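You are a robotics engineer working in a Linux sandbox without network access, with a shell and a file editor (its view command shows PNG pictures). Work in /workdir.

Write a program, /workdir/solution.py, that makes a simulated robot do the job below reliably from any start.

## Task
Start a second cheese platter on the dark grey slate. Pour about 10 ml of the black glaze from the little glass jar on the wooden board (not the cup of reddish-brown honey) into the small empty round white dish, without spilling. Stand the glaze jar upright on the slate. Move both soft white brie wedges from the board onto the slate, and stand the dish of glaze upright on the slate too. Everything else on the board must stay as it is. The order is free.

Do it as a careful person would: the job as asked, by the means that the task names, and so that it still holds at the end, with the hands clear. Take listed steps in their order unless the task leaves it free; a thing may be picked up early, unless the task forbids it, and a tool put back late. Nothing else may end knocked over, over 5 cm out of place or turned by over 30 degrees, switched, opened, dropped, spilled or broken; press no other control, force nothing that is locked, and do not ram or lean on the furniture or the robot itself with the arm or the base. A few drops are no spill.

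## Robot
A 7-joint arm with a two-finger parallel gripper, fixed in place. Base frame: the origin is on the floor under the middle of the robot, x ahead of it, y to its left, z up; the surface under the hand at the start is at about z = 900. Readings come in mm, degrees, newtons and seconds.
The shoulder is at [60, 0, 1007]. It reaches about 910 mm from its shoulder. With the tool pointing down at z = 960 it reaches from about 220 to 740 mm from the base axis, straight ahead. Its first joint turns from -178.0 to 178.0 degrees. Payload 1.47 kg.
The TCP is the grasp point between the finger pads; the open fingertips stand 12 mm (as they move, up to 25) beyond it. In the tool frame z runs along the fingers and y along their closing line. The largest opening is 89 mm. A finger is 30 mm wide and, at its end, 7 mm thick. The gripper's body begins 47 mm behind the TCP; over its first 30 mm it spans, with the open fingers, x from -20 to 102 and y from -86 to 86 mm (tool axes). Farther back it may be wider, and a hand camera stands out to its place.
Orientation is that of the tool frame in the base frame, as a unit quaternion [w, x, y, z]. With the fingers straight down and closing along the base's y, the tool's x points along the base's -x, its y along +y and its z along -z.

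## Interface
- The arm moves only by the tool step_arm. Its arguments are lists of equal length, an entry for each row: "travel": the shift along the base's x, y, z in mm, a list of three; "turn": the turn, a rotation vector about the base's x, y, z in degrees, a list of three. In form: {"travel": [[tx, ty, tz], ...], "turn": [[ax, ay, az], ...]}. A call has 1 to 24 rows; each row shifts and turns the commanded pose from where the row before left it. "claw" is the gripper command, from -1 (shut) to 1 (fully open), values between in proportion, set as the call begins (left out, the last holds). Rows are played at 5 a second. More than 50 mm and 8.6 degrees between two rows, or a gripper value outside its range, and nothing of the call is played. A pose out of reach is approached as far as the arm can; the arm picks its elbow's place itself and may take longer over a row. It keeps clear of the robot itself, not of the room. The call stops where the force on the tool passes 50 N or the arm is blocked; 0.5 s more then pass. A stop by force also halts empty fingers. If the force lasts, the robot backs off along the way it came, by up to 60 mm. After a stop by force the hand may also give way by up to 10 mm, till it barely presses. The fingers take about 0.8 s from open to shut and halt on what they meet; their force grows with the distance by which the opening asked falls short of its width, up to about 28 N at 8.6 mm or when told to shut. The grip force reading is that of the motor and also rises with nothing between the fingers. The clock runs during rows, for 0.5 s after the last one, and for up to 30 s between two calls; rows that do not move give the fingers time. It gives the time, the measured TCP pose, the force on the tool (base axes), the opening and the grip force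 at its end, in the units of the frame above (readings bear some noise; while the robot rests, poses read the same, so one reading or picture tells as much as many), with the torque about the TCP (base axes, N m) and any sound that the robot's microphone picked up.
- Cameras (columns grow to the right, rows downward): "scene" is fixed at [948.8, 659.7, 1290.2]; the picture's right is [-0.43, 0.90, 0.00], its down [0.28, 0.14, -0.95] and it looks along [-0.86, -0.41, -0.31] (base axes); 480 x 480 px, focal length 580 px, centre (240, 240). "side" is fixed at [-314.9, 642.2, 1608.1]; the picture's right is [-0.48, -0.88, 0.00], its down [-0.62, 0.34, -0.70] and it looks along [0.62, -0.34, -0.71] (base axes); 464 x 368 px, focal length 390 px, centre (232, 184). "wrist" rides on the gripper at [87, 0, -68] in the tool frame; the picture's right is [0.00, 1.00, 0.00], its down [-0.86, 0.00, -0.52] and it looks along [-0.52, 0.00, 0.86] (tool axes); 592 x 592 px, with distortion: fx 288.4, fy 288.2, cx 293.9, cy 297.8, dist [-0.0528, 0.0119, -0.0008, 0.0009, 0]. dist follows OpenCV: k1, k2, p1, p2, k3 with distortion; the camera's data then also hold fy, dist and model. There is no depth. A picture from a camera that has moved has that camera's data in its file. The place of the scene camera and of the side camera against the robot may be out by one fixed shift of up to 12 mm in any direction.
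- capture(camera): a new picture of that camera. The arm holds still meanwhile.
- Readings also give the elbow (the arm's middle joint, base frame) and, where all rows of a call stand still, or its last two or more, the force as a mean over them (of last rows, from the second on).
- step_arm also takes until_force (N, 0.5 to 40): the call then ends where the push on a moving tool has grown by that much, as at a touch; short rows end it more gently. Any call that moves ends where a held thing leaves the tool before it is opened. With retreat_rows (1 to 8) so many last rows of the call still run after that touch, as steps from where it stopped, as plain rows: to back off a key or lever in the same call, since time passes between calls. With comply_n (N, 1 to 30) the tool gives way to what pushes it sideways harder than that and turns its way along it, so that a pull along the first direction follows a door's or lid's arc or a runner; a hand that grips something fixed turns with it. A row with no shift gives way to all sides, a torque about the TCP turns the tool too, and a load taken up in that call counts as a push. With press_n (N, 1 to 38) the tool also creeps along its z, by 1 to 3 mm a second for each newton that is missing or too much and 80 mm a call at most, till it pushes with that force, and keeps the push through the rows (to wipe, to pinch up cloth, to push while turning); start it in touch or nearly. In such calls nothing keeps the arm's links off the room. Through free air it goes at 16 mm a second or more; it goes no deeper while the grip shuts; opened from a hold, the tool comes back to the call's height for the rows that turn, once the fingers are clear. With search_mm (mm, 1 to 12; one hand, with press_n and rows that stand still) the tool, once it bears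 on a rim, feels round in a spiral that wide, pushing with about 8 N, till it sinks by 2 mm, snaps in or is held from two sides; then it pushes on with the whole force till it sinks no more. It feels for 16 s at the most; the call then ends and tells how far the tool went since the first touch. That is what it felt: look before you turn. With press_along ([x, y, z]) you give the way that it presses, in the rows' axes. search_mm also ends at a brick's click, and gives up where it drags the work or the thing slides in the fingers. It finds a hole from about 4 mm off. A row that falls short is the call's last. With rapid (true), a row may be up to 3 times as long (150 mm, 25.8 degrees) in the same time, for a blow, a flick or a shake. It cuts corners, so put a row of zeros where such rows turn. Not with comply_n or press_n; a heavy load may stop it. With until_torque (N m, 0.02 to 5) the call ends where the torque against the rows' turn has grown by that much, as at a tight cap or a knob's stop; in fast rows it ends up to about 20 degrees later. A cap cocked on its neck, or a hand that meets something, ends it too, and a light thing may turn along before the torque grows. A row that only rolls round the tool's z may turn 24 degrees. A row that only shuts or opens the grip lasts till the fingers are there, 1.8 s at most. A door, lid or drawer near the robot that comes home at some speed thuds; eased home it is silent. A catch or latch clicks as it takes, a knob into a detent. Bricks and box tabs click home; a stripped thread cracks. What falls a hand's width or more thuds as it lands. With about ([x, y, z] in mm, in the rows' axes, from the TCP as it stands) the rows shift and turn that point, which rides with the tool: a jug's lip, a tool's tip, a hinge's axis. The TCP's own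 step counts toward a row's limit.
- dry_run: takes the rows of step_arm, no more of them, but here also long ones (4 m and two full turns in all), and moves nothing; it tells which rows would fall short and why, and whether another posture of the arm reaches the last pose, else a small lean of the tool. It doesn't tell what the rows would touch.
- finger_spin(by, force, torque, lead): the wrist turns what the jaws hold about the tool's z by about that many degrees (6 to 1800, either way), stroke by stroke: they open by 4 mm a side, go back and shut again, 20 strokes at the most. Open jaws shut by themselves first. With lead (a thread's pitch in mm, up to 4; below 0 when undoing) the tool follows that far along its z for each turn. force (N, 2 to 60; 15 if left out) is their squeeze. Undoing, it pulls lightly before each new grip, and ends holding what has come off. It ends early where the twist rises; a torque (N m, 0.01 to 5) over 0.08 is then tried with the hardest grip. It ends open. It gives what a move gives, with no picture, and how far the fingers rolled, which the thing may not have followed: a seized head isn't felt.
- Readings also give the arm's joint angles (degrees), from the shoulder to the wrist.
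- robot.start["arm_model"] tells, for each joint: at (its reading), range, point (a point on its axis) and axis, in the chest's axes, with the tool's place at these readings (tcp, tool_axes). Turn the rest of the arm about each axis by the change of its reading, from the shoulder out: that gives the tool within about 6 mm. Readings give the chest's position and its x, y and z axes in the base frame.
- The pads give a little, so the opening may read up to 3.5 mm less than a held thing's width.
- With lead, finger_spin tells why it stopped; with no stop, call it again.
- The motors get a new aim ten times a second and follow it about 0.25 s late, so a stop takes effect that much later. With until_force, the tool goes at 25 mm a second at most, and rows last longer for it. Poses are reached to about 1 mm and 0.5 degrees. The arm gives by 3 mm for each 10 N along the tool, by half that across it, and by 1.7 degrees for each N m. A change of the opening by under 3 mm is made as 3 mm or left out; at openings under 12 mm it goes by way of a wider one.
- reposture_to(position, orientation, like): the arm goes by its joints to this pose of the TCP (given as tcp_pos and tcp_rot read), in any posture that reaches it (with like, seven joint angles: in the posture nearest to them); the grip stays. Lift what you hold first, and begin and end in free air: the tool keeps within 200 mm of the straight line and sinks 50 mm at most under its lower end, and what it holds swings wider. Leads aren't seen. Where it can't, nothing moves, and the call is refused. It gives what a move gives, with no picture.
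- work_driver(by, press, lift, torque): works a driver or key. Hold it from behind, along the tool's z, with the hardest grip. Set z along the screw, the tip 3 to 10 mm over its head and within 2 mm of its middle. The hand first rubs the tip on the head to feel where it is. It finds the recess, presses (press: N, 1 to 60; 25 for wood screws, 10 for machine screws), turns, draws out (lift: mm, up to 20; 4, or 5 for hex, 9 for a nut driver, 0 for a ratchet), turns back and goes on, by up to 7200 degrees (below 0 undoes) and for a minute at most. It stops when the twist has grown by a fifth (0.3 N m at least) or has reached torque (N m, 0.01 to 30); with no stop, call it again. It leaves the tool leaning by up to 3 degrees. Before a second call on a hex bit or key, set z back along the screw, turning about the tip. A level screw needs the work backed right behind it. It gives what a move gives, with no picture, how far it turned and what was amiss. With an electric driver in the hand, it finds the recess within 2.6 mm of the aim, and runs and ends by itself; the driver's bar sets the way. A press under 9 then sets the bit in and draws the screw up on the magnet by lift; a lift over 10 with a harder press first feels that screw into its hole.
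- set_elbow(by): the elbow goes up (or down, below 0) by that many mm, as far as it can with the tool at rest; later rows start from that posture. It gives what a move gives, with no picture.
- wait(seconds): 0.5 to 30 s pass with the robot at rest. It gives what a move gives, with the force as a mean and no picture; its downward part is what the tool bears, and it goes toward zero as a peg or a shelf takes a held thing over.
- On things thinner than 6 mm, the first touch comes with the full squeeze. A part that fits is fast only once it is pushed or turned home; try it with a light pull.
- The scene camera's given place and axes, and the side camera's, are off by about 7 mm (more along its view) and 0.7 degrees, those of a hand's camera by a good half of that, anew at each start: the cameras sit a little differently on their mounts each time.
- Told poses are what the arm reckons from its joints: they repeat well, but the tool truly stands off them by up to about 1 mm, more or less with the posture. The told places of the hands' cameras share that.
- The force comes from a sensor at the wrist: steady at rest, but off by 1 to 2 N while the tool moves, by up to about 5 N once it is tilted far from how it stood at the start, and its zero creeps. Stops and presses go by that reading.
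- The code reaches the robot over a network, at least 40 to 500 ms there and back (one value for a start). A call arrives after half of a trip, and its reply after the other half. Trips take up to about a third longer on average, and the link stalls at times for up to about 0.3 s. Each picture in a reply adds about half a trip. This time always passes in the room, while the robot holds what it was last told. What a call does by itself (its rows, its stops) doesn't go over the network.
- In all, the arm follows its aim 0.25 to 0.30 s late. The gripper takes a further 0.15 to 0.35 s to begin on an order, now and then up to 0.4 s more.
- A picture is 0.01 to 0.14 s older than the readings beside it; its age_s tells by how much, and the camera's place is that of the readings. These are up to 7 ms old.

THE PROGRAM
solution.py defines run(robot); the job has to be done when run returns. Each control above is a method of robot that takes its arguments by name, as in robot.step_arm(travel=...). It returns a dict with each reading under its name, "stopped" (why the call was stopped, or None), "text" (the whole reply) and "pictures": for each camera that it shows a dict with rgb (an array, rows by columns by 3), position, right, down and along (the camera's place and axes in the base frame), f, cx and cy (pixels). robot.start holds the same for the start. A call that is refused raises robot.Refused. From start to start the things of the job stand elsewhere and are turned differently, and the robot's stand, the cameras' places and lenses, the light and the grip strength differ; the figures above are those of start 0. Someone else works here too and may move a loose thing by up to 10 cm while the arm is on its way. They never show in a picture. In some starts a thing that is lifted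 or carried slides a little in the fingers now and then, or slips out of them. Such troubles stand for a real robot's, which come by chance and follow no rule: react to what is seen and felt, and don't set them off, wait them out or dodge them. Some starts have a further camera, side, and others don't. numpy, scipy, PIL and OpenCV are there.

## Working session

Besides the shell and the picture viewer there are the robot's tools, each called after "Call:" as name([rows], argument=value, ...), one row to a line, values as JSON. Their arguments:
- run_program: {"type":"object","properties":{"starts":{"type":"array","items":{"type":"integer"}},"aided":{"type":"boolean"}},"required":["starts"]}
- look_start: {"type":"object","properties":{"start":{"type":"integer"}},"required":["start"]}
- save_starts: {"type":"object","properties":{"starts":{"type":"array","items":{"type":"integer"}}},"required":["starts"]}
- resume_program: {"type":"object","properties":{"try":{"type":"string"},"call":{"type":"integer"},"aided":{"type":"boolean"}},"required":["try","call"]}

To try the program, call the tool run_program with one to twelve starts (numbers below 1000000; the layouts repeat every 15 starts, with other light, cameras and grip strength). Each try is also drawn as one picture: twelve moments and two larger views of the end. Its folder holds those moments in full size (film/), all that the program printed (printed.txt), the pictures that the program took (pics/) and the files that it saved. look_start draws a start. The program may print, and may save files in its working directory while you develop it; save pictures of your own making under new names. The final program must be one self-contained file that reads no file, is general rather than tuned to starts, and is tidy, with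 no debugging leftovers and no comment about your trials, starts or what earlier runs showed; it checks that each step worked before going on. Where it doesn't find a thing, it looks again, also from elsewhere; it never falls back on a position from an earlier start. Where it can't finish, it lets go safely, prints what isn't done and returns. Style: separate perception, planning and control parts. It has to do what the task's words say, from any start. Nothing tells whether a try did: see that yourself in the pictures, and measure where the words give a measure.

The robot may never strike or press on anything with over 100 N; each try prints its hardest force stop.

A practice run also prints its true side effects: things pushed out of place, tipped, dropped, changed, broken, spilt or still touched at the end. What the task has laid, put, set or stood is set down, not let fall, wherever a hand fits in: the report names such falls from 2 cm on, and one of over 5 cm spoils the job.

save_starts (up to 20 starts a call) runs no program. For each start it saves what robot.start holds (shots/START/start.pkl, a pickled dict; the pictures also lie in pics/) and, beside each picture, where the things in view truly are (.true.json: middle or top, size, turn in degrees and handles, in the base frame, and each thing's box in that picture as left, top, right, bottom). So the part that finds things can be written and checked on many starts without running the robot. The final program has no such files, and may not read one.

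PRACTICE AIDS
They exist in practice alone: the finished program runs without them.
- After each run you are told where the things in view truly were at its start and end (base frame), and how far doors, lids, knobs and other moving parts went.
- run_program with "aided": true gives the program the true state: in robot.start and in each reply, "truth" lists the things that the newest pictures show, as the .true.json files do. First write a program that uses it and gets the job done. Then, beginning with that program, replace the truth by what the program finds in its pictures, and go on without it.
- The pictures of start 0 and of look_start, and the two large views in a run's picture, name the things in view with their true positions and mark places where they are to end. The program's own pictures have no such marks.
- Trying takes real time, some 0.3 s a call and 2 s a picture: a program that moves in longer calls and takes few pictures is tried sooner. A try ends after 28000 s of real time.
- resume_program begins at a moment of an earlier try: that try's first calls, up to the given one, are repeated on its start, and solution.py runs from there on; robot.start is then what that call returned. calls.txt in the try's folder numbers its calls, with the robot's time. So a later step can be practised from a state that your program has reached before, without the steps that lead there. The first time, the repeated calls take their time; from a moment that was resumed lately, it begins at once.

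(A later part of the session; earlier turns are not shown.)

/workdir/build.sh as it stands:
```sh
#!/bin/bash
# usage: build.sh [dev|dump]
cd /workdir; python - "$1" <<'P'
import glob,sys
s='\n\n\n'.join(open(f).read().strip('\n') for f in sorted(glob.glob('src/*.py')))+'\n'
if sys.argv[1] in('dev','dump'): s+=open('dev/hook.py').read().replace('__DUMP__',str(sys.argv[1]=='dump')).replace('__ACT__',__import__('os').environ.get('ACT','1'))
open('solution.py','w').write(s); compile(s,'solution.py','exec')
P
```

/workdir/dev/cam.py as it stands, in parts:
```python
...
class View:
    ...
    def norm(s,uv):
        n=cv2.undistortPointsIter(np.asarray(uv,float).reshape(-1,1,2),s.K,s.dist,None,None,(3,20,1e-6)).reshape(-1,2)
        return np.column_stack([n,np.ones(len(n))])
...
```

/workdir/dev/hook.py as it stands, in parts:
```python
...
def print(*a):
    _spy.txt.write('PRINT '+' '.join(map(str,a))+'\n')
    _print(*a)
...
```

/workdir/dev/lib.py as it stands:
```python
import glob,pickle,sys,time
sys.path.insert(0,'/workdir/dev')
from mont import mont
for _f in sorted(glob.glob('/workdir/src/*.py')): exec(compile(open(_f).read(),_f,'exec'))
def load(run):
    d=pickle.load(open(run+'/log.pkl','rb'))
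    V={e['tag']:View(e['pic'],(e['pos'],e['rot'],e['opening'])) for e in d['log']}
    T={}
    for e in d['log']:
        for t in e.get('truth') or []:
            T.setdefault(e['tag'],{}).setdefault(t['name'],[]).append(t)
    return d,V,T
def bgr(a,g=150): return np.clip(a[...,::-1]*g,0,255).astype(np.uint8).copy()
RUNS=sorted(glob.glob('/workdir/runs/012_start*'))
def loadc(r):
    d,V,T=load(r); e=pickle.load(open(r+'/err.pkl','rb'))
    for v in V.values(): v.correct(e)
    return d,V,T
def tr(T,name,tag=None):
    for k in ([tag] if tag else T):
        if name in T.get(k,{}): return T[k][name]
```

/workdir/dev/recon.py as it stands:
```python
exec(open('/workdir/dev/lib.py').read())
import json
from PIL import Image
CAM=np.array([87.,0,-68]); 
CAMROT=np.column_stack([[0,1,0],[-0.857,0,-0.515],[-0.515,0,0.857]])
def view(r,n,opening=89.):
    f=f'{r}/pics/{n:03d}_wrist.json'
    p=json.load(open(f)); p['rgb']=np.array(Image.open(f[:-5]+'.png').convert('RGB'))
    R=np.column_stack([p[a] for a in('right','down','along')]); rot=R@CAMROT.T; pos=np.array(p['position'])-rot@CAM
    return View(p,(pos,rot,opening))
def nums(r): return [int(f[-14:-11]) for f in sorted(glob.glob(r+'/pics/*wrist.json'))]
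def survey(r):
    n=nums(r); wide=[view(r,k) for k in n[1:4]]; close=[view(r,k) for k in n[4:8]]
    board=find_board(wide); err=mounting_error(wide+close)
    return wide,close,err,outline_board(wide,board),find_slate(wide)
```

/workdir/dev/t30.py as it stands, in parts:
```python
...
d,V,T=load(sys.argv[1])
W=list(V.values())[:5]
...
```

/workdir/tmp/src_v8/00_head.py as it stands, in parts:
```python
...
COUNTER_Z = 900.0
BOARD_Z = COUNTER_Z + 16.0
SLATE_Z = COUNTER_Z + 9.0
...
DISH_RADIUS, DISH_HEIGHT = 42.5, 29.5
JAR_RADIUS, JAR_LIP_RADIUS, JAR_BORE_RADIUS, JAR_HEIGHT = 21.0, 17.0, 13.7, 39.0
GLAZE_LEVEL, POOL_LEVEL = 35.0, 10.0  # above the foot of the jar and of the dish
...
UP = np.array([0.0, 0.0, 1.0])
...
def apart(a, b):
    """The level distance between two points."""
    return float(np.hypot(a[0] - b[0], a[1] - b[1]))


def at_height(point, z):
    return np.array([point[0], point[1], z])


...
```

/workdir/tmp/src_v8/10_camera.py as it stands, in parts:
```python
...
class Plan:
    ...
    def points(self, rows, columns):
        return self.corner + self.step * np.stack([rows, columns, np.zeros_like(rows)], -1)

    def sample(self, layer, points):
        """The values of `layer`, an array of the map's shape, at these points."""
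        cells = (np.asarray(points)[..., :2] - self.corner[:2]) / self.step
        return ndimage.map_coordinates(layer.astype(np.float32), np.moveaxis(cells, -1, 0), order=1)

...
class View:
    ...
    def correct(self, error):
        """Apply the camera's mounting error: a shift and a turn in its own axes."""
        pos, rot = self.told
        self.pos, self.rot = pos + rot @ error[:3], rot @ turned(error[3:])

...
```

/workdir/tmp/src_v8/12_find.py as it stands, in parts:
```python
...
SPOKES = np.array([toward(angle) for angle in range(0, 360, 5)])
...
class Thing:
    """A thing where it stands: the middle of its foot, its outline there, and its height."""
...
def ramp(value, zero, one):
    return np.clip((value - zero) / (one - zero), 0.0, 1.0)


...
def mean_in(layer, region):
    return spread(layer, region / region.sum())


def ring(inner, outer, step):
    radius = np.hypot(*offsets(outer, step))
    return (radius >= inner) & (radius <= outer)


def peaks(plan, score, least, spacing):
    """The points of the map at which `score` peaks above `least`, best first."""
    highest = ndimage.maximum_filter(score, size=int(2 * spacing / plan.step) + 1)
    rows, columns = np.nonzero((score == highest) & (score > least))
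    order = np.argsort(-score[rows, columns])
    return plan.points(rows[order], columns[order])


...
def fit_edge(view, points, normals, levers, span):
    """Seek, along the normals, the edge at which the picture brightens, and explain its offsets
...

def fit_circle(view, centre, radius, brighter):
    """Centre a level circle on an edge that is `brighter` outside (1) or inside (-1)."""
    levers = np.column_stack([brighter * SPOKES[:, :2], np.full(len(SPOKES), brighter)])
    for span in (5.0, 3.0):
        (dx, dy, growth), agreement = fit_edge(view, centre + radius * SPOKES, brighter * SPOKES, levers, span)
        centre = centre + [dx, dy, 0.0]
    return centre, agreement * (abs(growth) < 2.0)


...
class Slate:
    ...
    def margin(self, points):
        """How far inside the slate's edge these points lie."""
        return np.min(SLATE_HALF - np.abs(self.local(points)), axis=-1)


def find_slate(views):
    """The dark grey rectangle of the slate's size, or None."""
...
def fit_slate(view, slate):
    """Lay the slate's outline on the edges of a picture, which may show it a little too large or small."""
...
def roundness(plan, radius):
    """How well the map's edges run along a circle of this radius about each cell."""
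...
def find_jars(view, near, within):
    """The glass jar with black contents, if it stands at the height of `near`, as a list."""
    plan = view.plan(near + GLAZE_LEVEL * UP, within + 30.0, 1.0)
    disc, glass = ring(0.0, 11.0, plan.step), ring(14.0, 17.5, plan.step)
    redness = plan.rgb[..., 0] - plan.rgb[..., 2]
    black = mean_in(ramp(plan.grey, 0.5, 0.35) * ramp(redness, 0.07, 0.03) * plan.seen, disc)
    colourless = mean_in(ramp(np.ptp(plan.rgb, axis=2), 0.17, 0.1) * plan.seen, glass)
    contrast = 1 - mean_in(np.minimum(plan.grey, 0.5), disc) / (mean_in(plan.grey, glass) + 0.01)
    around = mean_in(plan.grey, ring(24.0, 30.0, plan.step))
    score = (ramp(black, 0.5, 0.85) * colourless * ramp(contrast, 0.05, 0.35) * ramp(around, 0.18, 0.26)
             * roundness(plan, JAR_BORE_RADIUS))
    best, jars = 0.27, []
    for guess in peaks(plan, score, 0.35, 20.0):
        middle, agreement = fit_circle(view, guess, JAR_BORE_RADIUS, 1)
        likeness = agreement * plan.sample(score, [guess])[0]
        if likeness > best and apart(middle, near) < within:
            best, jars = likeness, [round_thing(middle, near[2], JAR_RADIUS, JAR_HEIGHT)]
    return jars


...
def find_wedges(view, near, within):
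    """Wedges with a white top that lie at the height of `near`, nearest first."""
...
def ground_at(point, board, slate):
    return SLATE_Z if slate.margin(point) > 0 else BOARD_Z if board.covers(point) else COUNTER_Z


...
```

View /workdir/tmp/b.png

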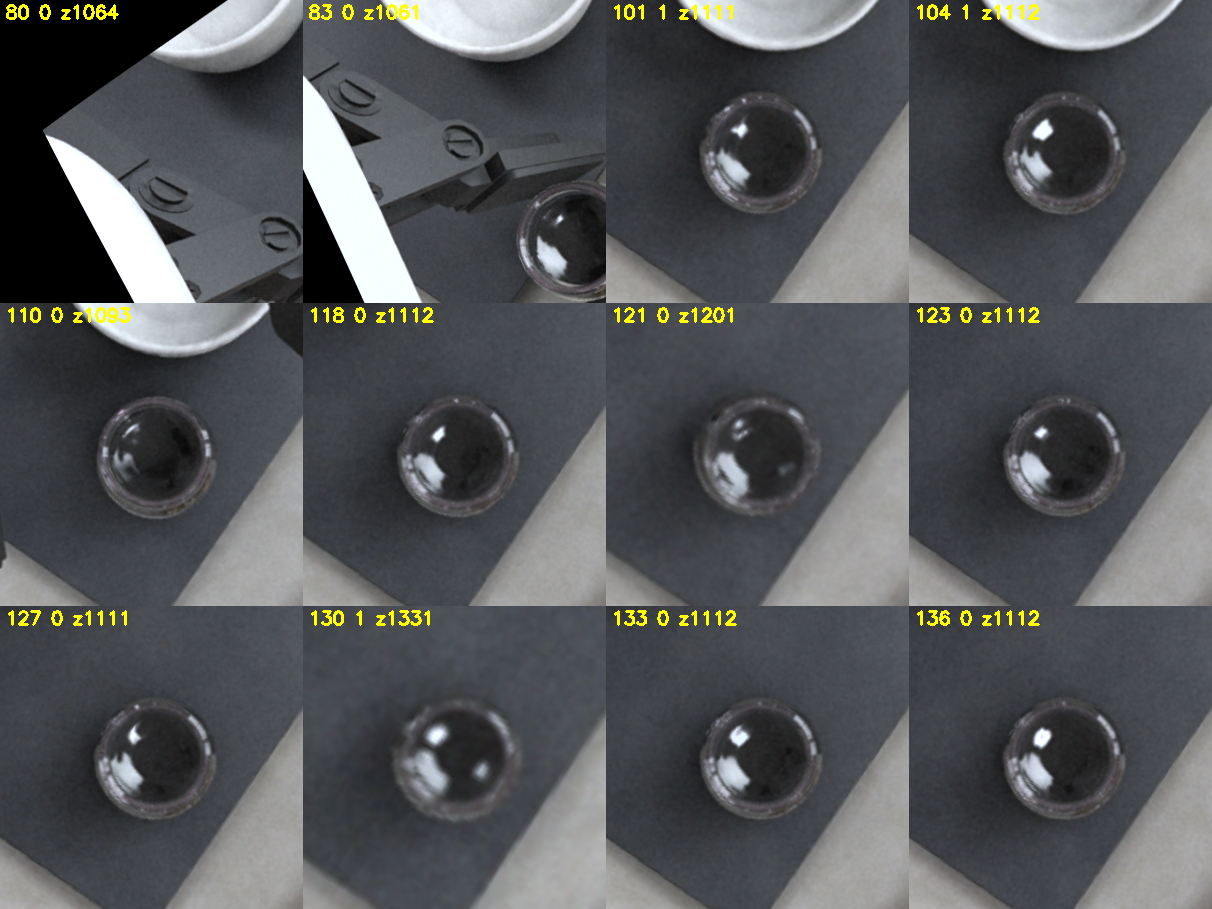

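```bash
cd /workdir && cat > tmp/z.py <<'P'
exec(open('/workdir/dev/recon.py').read())
r='runs/037_start142'
wide,close,err,board,slate=survey(r)
J=np.array([343,463.8,SLATE_Z])
for n in (97,101,104,110,114,118,121,123,127,130,133):
    view_=view(r,n); view_.correct(err); near=J
    plan = view_.plan(near + GLAZE_LEVEL * UP, 50., 1.0)
    disc, glass = ring(0.0, 11.0, plan.step), ring(14.0, 17.5, plan.step)
    redness = plan.rgb[..., 0] - plan.rgb[..., 2]
    black = mean_in(ramp(plan.grey, 0.5, 0.35) * ramp(redness, 0.07, 0.03) * plan.seen, disc)
    colourless = mean_in(ramp(np.ptp(plan.rgb, axis=2), 0.17, 0.1) * plan.seen, glass)
    contrast = 1 - mean_in(np.minimum(plan.grey, 0.5), disc) / (mean_in(plan.grey, glass) + 0.01)
    around = mean_in(plan.grey, ring(24.0, 30.0, plan.step))
    rd=roundness(plan, JAR_BORE_RADIUS)
    score = (ramp(black, 0.5, 0.85) * colourless * ramp(contrast, 0.05, 0.35) * ramp(around, 0.18, 0.26)*rd)
    k=np.unravel_index(score.argmax(),score.shape); g=plan.points(*k)
    print(n,g.round(),*['%s %.2f'%(a,b[k]) for a,b in dict(black=black,col=colourless,con=contrast,ar=around,rd=rd,sc=score).items()],'agr %.2f'%fit_circle(view_,g,JAR_BORE_RADIUS,1)[1],'rd19 %.2f'%roundness(plan,19.)[k])
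P
python tmp/z.py; ls dev; ls runs | wc -l; ls runs/*/log.pkl | wc -l; ls shots | wc -l
```

```text
97 [343. 465. 944.] black 0.81 col 1.00 con 0.50 ar 0.52 rd 0.48 sc 0.42 agr 0.42 rd19 0.53
101 [343. 465. 944.] black 0.90 col 1.00 con 0.49 ar 0.30 rd 0.57 sc 0.57 agr 0.75 rd19 0.51
104 [343. 465. 944.] black 0.87 col 1.00 con 0.44 ar 0.30 rd 0.56 sc 0.56 agr 0.86 rd19 0.53
110 [343. 465. 944.] black 0.96 col 1.00 con 0.51 ar 0.31 rd 0.56 sc 0.56 agr 0.00 rd19 0.49
114 [342. 465. 944.] black 0.86 col 1.00 con 0.52 ar 0.53 rd 0.47 sc 0.47 agr 0.43 rd19 0.50
118 [343. 465. 944.] black 0.89 col 1.00 con 0.48 ar 0.34 rd 0.58 sc 0.58 agr 0.00 rd19 0.50
121 [343. 465. 944.] black 0.89 col 1.00 con 0.45 ar 0.36 rd 0.44 sc 0.44 agr 0.50 rd19 0.43
123 [342. 465. 944.] black 0.91 col 0.99 con 0.50 ar 0.34 rd 0.47 sc 0.47 agr 0.00 rd19 0.49
127 [343. 465. 944.] black 0.89 col 1.00 con 0.47 ar 0.34 rd 0.53 sc 0.53 agr 0.00 rd19 0.50
130 [343. 467. 944.] black 0.86 col 1.00 con 0.48 ar 0.35 rd 0.42 sc 0.42 agr 0.89 rd19 0.44
133 [343. 465. 944.] black 0.87 col 1.00 con 0.46 ar 0.34 rd 0.52 sc 0.52 agr 0.00 rd19 0.51
base.py
boardcheck.py
cam.py
check.py
dumponly.py
grasps.py
hook.py
joints.py
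lay.py
lib.py
mont.py
p1.py
p2.py
p3.py
p4.py
p5.py
p6.py
p7.py
picks.py
pinch.py
pools.py
pools2.py
recon.py
route.py
sidepour.py
t1.py
t10.py
t11.py
t12.py
t13.py
t14.py
t15.py
t16.py
t17.py
t18.py
t19.py
t2.py
t20.py
t21.py
t22.py
t23.py
t24.py
t25.py
t26.py
t27.py
t28.py
t29.py
t3.py
t30.py
t31.py
t32.py
t33.py
t34.py
t35.py
t36.py
t37.py
t4.py
t5.py
t6.py
t7.py
t8.py
t9.py
155
75
15
```

```bash
cd /workdir && cat > dev/jarset.py <<'P'
"""all jar candidates in downward pictures of the unaided runs"""
exec(open('/workdir/dev/recon.py').read())
from multiprocessing import Pool
def fitc(view, centre, radius, brighter):
    levers = np.column_stack([brighter * SPOKES[:, :2], np.full(len(SPOKES), brighter)])
    for span in (5.0, 3.0):
        (dx, dy, growth), agreement = fit_edge(view, centre + radius * SPOKES, brighter * SPOKES, levers, span)
        centre = centre + [dx, dy, 0.0]
    return centre, agreement, growth
def scoremap(view,near,within):
    plan = view.plan(near + GLAZE_LEVEL * UP, within + 30.0, 1.0)
    disc, glass = ring(0.0, 11.0, plan.step), ring(14.0, 17.5, plan.step)
    redness = plan.rgb[..., 0] - plan.rgb[..., 2]
    black = mean_in(ramp(plan.grey, 0.5, 0.35) * ramp(redness, 0.07, 0.03) * plan.seen, disc)
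    colourless = mean_in(ramp(np.ptp(plan.rgb, axis=2), 0.17, 0.1) * plan.seen, glass)
    contrast = 1 - mean_in(np.minimum(plan.grey, 0.5), disc) / (mean_in(plan.grey, glass) + 0.01)
    around = mean_in(plan.grey, ring(24.0, 30.0, plan.step))
    rd=roundness(plan, JAR_BORE_RADIUS)
    return plan,ramp(black, 0.5, 0.85) * colourless * ramp(contrast, 0.05, 0.35) * ramp(around, 0.18, 0.26)*rd,dict(black=black,col=colourless,con=contrast,ar=around,rd=rd,rd19=roundness(plan,19.))
def one(r):
    out=[]
    try: wide,close,err,board,slate=survey(r)
    except Exception as e: return []
    pickle.dump((err,board.outline,slate.centre,slate.yaw),open(r+'/survey.pkl','wb'))
    for n in nums(r)[1:]:
        v=view(r,n); v.correct(err)
        if v.pos[2]<1080: continue
        g=at_height(v.pos,ground_at(v.pos,board,slate))
        plan,score,parts=scoremap(v,g,150. if v.pos[2]<1150 else 330.)
        for p in peaks(plan,score,0.15,20.):
            c,a,gr=fitc(v,p,JAR_BORE_RADIUS,1); c2,a2,gr2=fitc(v,p,15.,1)
            crop=bgr(v.plan(p,30,.6).rgb,190)
            out.append(dict(r=r,n=n,cam=v.pos,p=p,c=c,a=a,gr=gr,c2=c2,a2=a2,gr2=gr2,s=plan.sample(score,[p])[0],ground=ground_at(p,board,slate),crop=crop,**{k:plan.sample(x,[p])[0] for k,x in parts.items()}))
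    return out
with Pool(2) as P: R=P.map(one,sys.argv[1:],1)
pickle.dump([x for y in R for x in y],open('tmp/jars.pkl','wb')); print(sum(map(len,R)))
P
time OMP_NUM_THREADS=1 timeout 570 python dev/jarset.py runs/029_* runs/035_* runs/036_* runs/037_*
```

```text
5597
real	3m46.479s
user	7m10.709s
sys	0m9.283s
```

```bash
cd /workdir && cat > tmp/z.py <<'P'
import pickle,numpy as np,cv2,collections
C=pickle.load(open('tmp/jars.pkl','rb'))
by=collections.defaultdict(list)
for c in C: by[c['r']].append(c)
for r,L in by.items():
    good=[c['c'] for c in L if c['s']*c['a']*(abs(c['gr'])<2)>0.4 and c['cam'][2]<1215]
    for c in L:
        c['d']=min([np.hypot(*(c['p']-g)[:2]) for g in good]+[999]); c['true']=c['d']<8
        c['old']=c['s']*c['a']*(abs(c['gr'])<2)*(c['s']>.35)
T=[c for c in C if c['true']]; F=[c for c in C if not c['true']]
print(len(T),len(F))
for g in (916,909,900):
  for lo,hi in((1080,1150),(1150,1250),(1250,1400)):
    X=[c for c in T if c['ground']==g and lo<c['cam'][2]<hi and np.hypot(*(c['p']-c['cam'])[:2])<(70 if lo<1100 else 200)]
    if X: print(g,lo,len(X),'old hit %.2f'%np.mean([c['old']>.27 for c in X]),*[k+str(np.percentile([c[k] for c in X],[2,10,50,98]).round(2)) for k in('s','a','gr','rd19')])
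F.sort(key=lambda c:-c['s']*c['a']*(-2<c['gr']<4))
ims=[]
for c in F[:72]:
    im=c['crop'].copy(); cv2.putText(im,'%.2f %.2f'%(c['s'],c['a']),(1,10),0,.38,(0,255,255)); cv2.putText(im,'%.1f z%d %s'%(c['gr'],c['cam'][2]-1000,c['r'][-3:]),(1,97),0,.36,(0,255,255)); ims.append(im)
cv2.imwrite('tmp/b.png',np.vstack([np.hstack(ims[i:i+12]) for i in range(0,len(ims),12)]))
pickle.dump(C,open('tmp/jars2.pkl','wb'))
P
python tmp/z.py
```

```text
600 4997
916 1080 141 old hit 1.00 s[0.58 0.6  0.68 0.77] a[0.73 0.86 0.93 1.  ] gr[0.41 0.56 0.9  1.6 ] rd19[0.42 0.46 0.55 0.64]
916 1150 143 old hit 0.99 s[0.56 0.6  0.7  0.77] a[0.66 0.72 0.9  0.99] gr[0.29 0.38 0.6  1.93] rd19[0.38 0.42 0.49 0.59]
916 1250 8 old hit 1.00 s[0.6  0.63 0.66 0.76] a[0.6  0.63 0.7  0.81] gr[-0.12  0.09  0.46  0.98] rd19[0.34 0.39 0.45 0.5 ]
909 1080 79 old hit 0.23 s[0.47 0.5  0.54 0.65] a[0.74 0.79 0.89 0.99] gr[1.09 1.47 2.15 2.27] rd19[0.45 0.46 0.49 0.57]
909 1150 130 old hit 0.92 s[0.42 0.49 0.63 0.78] a[0.4  0.57 0.72 0.96] gr[-1.25 -0.08  0.81  1.82] rd19[0.3  0.34 0.46 0.63]
909 1250 14 old hit 0.57 s[0.36 0.38 0.43 0.48] a[0.45 0.48 0.59 0.91] gr[-1.43 -1.37 -0.1   1.82] rd19[0.36 0.39 0.43 0.53]
900 1080 2 old hit 1.00 s[0.65 0.65 0.68 0.7 ] a[0.79 0.79 0.81 0.82] gr[0.81 0.82 0.87 0.93] rd19[0.51 0.51 0.51 0.51]
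900 1150 3 old hit 1.00 s[0.64 0.64 0.65 0.69] a[0.63 0.63 0.64 0.67] gr[-0.36 -0.25  0.32  0.36] rd19[0.27 0.27 0.28 0.31]
```

View /workdir/tmp/b.png

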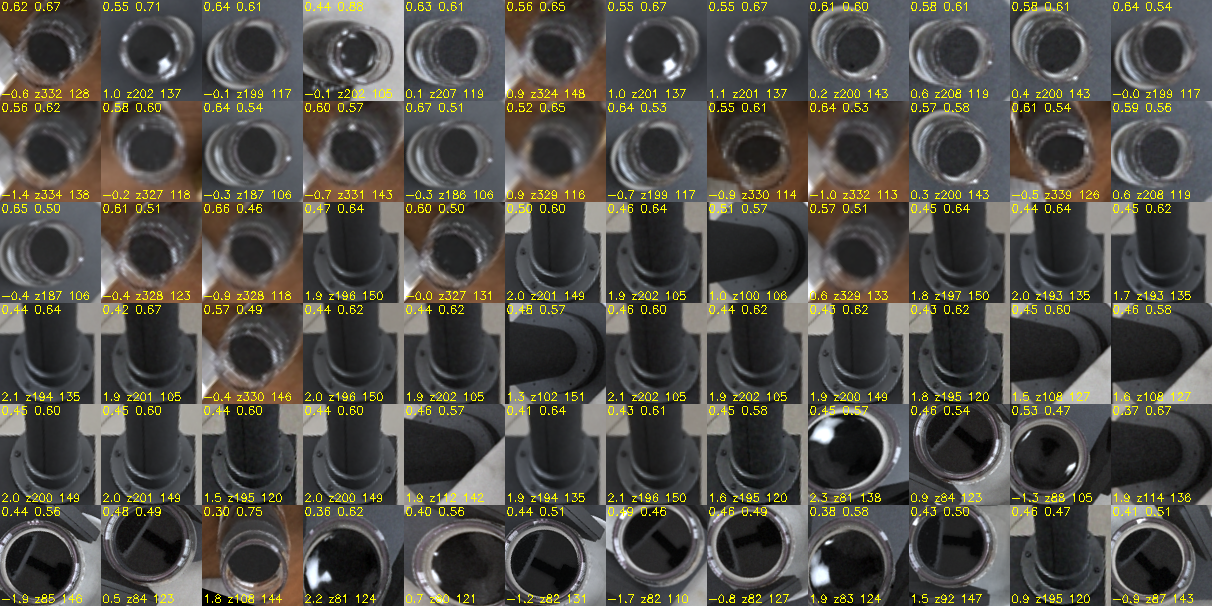

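```bash
cd /workdir && cat > tmp/z.py <<'P'
import pickle,numpy as np,cv2,collections
C=pickle.load(open('tmp/jars2.pkl','rb'))
T=[c for c in C if c['true']]
for g in (916,909,900):
  for lo,hi in((1080,1150),(1150,1250),(1250,1400)):
    X=[c for c in T if c['ground']==g and lo<c['cam'][2]<hi and np.hypot(*(c['p']-c['cam'])[:2])<(70 if lo<1100 else 200)]
    if X: print(g,lo,len(X),'hit3 %.2f'%np.mean([c['s']*c['a']*(-2<c['gr']<2.8)>.27 for c in X]),'hit15 %.2f'%np.mean([c['s']*c['a2']*(-2.8<c['gr2']<2)>.27 for c in X]),*[k+str(np.percentile([c[k] for c in X],[0,10,50,100]).round(2)) for k in('a2','gr2','gr')],np.percentile([np.linalg.norm(c['c']-c['c2']) for c in X],[50,100]).round(1))
print([(c['r'][-3:],c['n'],round(c['gr'],1),round(c['s'],2),round(c['a'],2)) for c in T if c['ground']==909 and c['cam'][2]<1150 and c['r'][-3:]!='142'])
P
python tmp/z.py
```

```text
916 1080 141 hit3 1.00 hit15 1.00 a2[0.65 0.81 0.93 1.  ] gr2[-1.05 -0.74 -0.41  0.78] gr[0.32 0.56 0.9  1.95] [0.  0.2]
916 1150 143 hit3 1.00 hit15 0.99 a2[0.42 0.68 0.88 1.  ] gr2[-1.16 -0.93 -0.66  0.91] gr[0.06 0.38 0.6  2.09] [0.  2.7]
916 1250 8 hit3 1.00 hit15 1.00 a2[0.57 0.57 0.65 0.74] gr2[-1.5  -1.06 -0.07  0.53] gr[-0.17  0.09  0.46  1.  ] [0.8 1.9]
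909 1080 79 hit3 1.00 hit15 1.00 a2[0.53 0.75 0.86 0.97] gr2[-0.23  0.63  0.89  1.37] gr[1.07 1.47 2.15 2.29] [0.1 1.4]
909 1150 130 hit3 0.92 hit15 0.95 a2[0.31 0.57 0.69 0.97] gr2[-1.47 -1.01 -0.16  0.88] gr[-1.71 -0.08  0.81  1.89] [0.1 4. ]
909 1250 14 hit3 0.57 hit15 0.71 a2[0.44 0.54 0.78 0.93] gr2[-0.92 -0.59  0.39  0.56] gr[-1.43 -1.37 -0.1   1.83] [1.5 4.1]
900 1080 2 hit3 1.00 hit15 1.00 a2[0.76 0.77 0.79 0.82] gr2[-0.48 -0.47 -0.42 -0.36] gr[0.81 0.82 0.87 0.94] [0. 0.]
900 1150 3 hit3 1.00 hit15 1.00 a2[0.57 0.6  0.71 0.74] gr2[-0.93 -0.93 -0.9  -0.72] gr[-0.39 -0.25  0.32  0.36] [0.1 1.3]
[('113', 195, np.float64(1.4), np.float32(0.67), 0.88), ('113', 246, np.float64(1.5), np.float32(0.64), 0.85), ('113', 287, np.float64(1.5), np.float32(0.66), 0.88), ('122', 222, np.float64(1.8), np.float32(0.53), 0.82), ('122', 225, np.float64(1.4), np.float32(0.48), 0.75), ('122', 271, np.float64(1.6), np.float32(0.46), 0.76), ('122', 319, np.float64(1.8), np.float32(0.46), 0.88), ('123', 186, np.float64(1.1), np.float32(0.6), 1.0), ('123', 228, np.float64(1.1), np.float32(0.59), 1.0), ('123', 275, np.float64(1.1), np.float32(0.61), 0.99), ('128', 200, np.float64(1.4), np.float32(0.59), 0.88), ('128', 238, np.float64(1.5), np.float32(0.58), 0.79), ('128', 288, np.float64(1.5), np.float32(0.62), 0.81), ('128', 324, np.float64(1.4), np.float32(0.58), 0.79), ('129', 228, np.float64(1.4), np.float32(0.59), 0.71), ('129', 272, np.float64(1.4), np.float32(0.62), 0.81), ('144', 231, np.float64(0.9), np.float32(0.58), 0.46), ('144', 300, np.float64(1.1), np.float32(0.62), 0.58)]
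```

```bash
cd /workdir && python - <<'P'
s=open('/workdir/src/12_find.py').read()
s=s.replace('''def fit_circle(view, centre, radius, brighter):
    """Centre a level circle on an edge that is `brighter` outside (1) or inside (-1)."""''','''def fit_circle(view, centre, radius, brighter, slack=2.0):
    """Centre a level circle on an edge that is `brighter` outside (1) or inside (-1) and lies
    within `slack` of the radius. Gives the centre and the share of the edge that agrees."""''')
s=s.replace("agreement * (abs(growth) < 2.0)","agreement * (abs(growth) < slack)")
s=s.replace('''        middle, agreement = fit_circle(view, guess, JAR_BORE_RADIUS, 1)
''','''        # against a dark ground the black seems to reach well into the glass
        middle, agreement = fit_circle(view, guess, JAR_BORE_RADIUS + 1.3, 1, slack=2.6)
''')
open('/workdir/src/12_find.py','w').write(s)
P
cat > dev/dishset.py <<'P'
exec(open('/workdir/dev/recon.py').read())
from multiprocessing import Pool
def fitc(view, centre, radius, brighter):
    levers = np.column_stack([brighter * SPOKES[:, :2], np.full(len(SPOKES), brighter)])
    for span in (5.0, 3.0):
        (dx, dy, growth), agreement = fit_edge(view, centre + radius * SPOKES, brighter * SPOKES, levers, span)
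        centre = centre + [dx, dy, 0.0]
    return centre, agreement, growth
def one(r):
    err,bo,sc,sy=pickle.load(open(r+'/survey.pkl','rb')); board=Thing(bo.mean(0),bo,16); slate=Slate(sc,sy)
    D=[];W=[];known=None;S=[]
    for n in nums(r)[8:]:
        v=view(r,n); v.correct(err)
        over=v.pos[2]>1170 and apart(v.pos,slate.centre)<70
        if over:
            s,a=fit_slate(v,slate); S.append(a if find_slate([v]) else -1)
            g=slate.centre; w=160.
        else:
            g=at_height(v.pos,ground_at(v.pos,board,slate)); w=90.
        if g[2]!=BOARD_Z:
            plan = v.plan(g + DISH_HEIGHT * UP, w + 50.0, 1.0)
            white = ramp(plan.grey, 0.3, 0.45) * ramp(plan.saturation, 0.22, 0.14) * plan.seen
            wall = ring(33.0, 40.0, plan.step); food = mean_in((plan.saturation > 0.35) & plan.seen, ring(0.0, 36.0, plan.step))
            rd=roundness(plan, DISH_RADIUS - 0.5); wh=mean_in(white, wall)/(mean_in(plan.seen, wall)+1e-6)
            for p in peaks(plan,rd,0.2,40.)[:1]:
                c,a,gr=fitc(v,p,DISH_RADIUS,-1)
                tag='over' if over else 'counter' if g[2]==COUNTER_Z else 'slate'
                D.append(dict(r=r[-3:],n=n,tag=tag,z=v.pos[2],off=apart(p,v.pos),a=a,gr=gr,**{k:plan.sample(x,[p])[0] for k,x in dict(rd=rd,wh=wh,food=food).items()},crop=bgr(v.plan(p,55,1.1).rgb)))
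        if over: W.append(len([t for t in find_wedges(v,slate.centre,170.) if slate.margin(t.foot)>0]))
    return D,(r[-3:],W,np.round(min(S),2))
with Pool(2) as P: R=P.map(one,sys.argv[1:],1)
pickle.dump([x for y,_ in R for x in y],open('tmp/dishes.pkl','wb'))
print(' '.join('%s:%s/%.2f'%(a,''.join(map(str,w[-6:])),s) for _,(a,w,s) in R))
P
time OMP_NUM_THREADS=1 timeout 570 python dev/dishset.py runs/029_* runs/035_* runs/036_* runs/037_*
cat > tmp/z.py <<'P'
import pickle,numpy as np
D=pickle.load(open('tmp/dishes.pkl','rb'))
for tag,f in (('over',lambda d:True),('counter',lambda d:d['z']>1075 and d['z']<1130 and d['off']<60),('slate',lambda d:d['z']<1095 and d['off']<90)):
    X=[d for d in D if d['tag']==tag and f(d) and d['rd']>.2 and d['a']>.15]
    print(tag,len(X),*[k+str(np.percentile([d[k] for d in X],[0,2,50,98,100]).round(2)) for k in('rd','wh','food','a','gr')])
P
python tmp/z.py
```

```text
105:00012/0.70 106:0012/0.87 107:0012/0.74 109:0012/0.80 110:00012/0.87 111:0012/0.87 112:0012/0.78 113:0012/0.84 114:00012/-1.00 115:0012/0.87 116:0012/0.86 117:00012/0.79 118:0012/0.75 119:0012/0.84 120:0012/0.70 121:0012/0.87 122:00012/0.75 123:0012/0.84 124:00012/0.80 125:0012/0.89 126:0012/0.87 127:00012/0.80 128:00012/0.86 129:0011/0.87 130:0012/0.91 131:0012/0.99 132:0012/0.84 133:0012/0.74 134:0012/0.84 135:0012/0.70 136:0012/0.86 137:00012/0.75 138:0012/0.83 139:0012/0.80 140:0012/0.88 141:0012/0.88 142:000012/0.72 143:0012/0.84 144:0001/0.88 145:00012/0.87 146:0012/0.87 147:00012/0.87 148:0012/0.72 149:00012/0.86 150:0012/0.68 151:0012/0.86 152:0012/0.74
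over 211 rd[0.28 0.34 0.93 0.96 0.96] wh[0.14 0.99 1.   1.   1.  ] food[-0.   -0.    0.    0.    0.74] a[0.17 0.25 1.   1.   1.  ] gr[-3.34 -0.43 -0.1   0.5   1.59]
counter 60 rd[0.31 0.43 0.87 0.91 0.92] wh[0.87 0.9  1.   1.   1.  ] food[-0. -0.  0.  0.  0.] a[0.17 0.37 1.   1.   1.  ] gr[-1.05 -0.74 -0.33  0.49  1.36]
slate 749 rd[0.24 0.32 0.69 0.83 0.91] wh[0.27 0.56 0.9  0.99 1.  ] food[-0. -0.  0.  0.  0.] a[0.15 0.28 0.78 0.93 0.94] gr[-3.08 -0.71 -0.17  0.47  1.89]
real	1m52.262s
user	3m36.164s
sys	0m4.016s
```

```bash
cd /workdir && cat > tmp/z.py <<'P'
import pickle,numpy as np,cv2
D=pickle.load(open('tmp/dishes.pkl','rb'))
X=[d for d in D if (d['tag']=='slate' and d['z']<1095 and d['off']<90 or d['tag']=='counter' and 1075<d['z']<1130 and d['off']<60) and d['a']>.15]
X.sort(key=lambda d:d['a']); ims=[]
for c in X[:48]:
    im=c['crop'].copy(); cv2.putText(im,'%.2f %.2f'%(c['a'],c['rd']),(1,10),0,.38,(0,255,255)); cv2.putText(im,'%s %d z%d'%(c['r'],c['n'],c['z']-1000),(1,97),0,.36,(0,255,255)); ims.append(im)
cv2.imwrite('tmp/b.png',np.vstack([np.hstack(ims[i:i+12]) for i in range(0,len(ims),12)]))
P
python tmp/z.py
```

```text
(no output)
```

View /workdir/tmp/b.png

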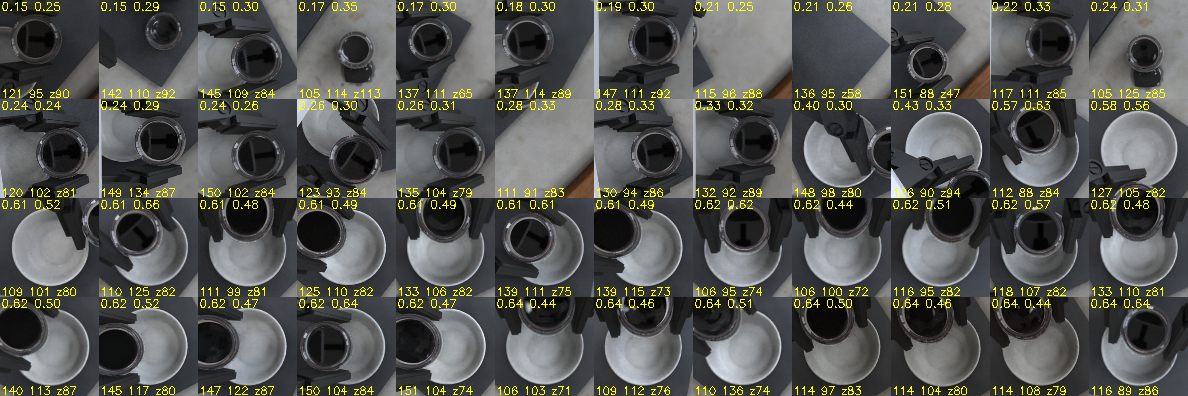

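```bash
cd /workdir && ./build.sh && rm -rf tmp/src_v9 && cp -r src tmp/src_v9 && cp solution.py tmp/solution_v9.py && awk 'length>120' solution.py | wc -l; diff tmp/solution_v8.py solution.py
```

```text
0
353,354c353,355
< def fit_circle(view, centre, radius, brighter):
<     """Centre a level circle on an edge that is `brighter` outside (1) or inside (-1)."""
---
> def fit_circle(view, centre, radius, brighter, slack=2.0):
>     """Centre a level circle on an edge that is `brighter` outside (1) or inside (-1) and lies
>     within `slack` of the radius. Gives the centre and the share of the edge that agrees."""
359c360
<     return centre, agreement * (abs(growth) < 2.0)
---
>     return centre, agreement * (abs(growth) < slack)
518c519,520
<         middle, agreement = fit_circle(view, guess, JAR_BORE_RADIUS, 1)
---
>         # against a dark ground the black seems to reach well into the glass
>         middle, agreement = fit_circle(view, guess, JAR_BORE_RADIUS + 1.3, 1, slack=2.6)
```

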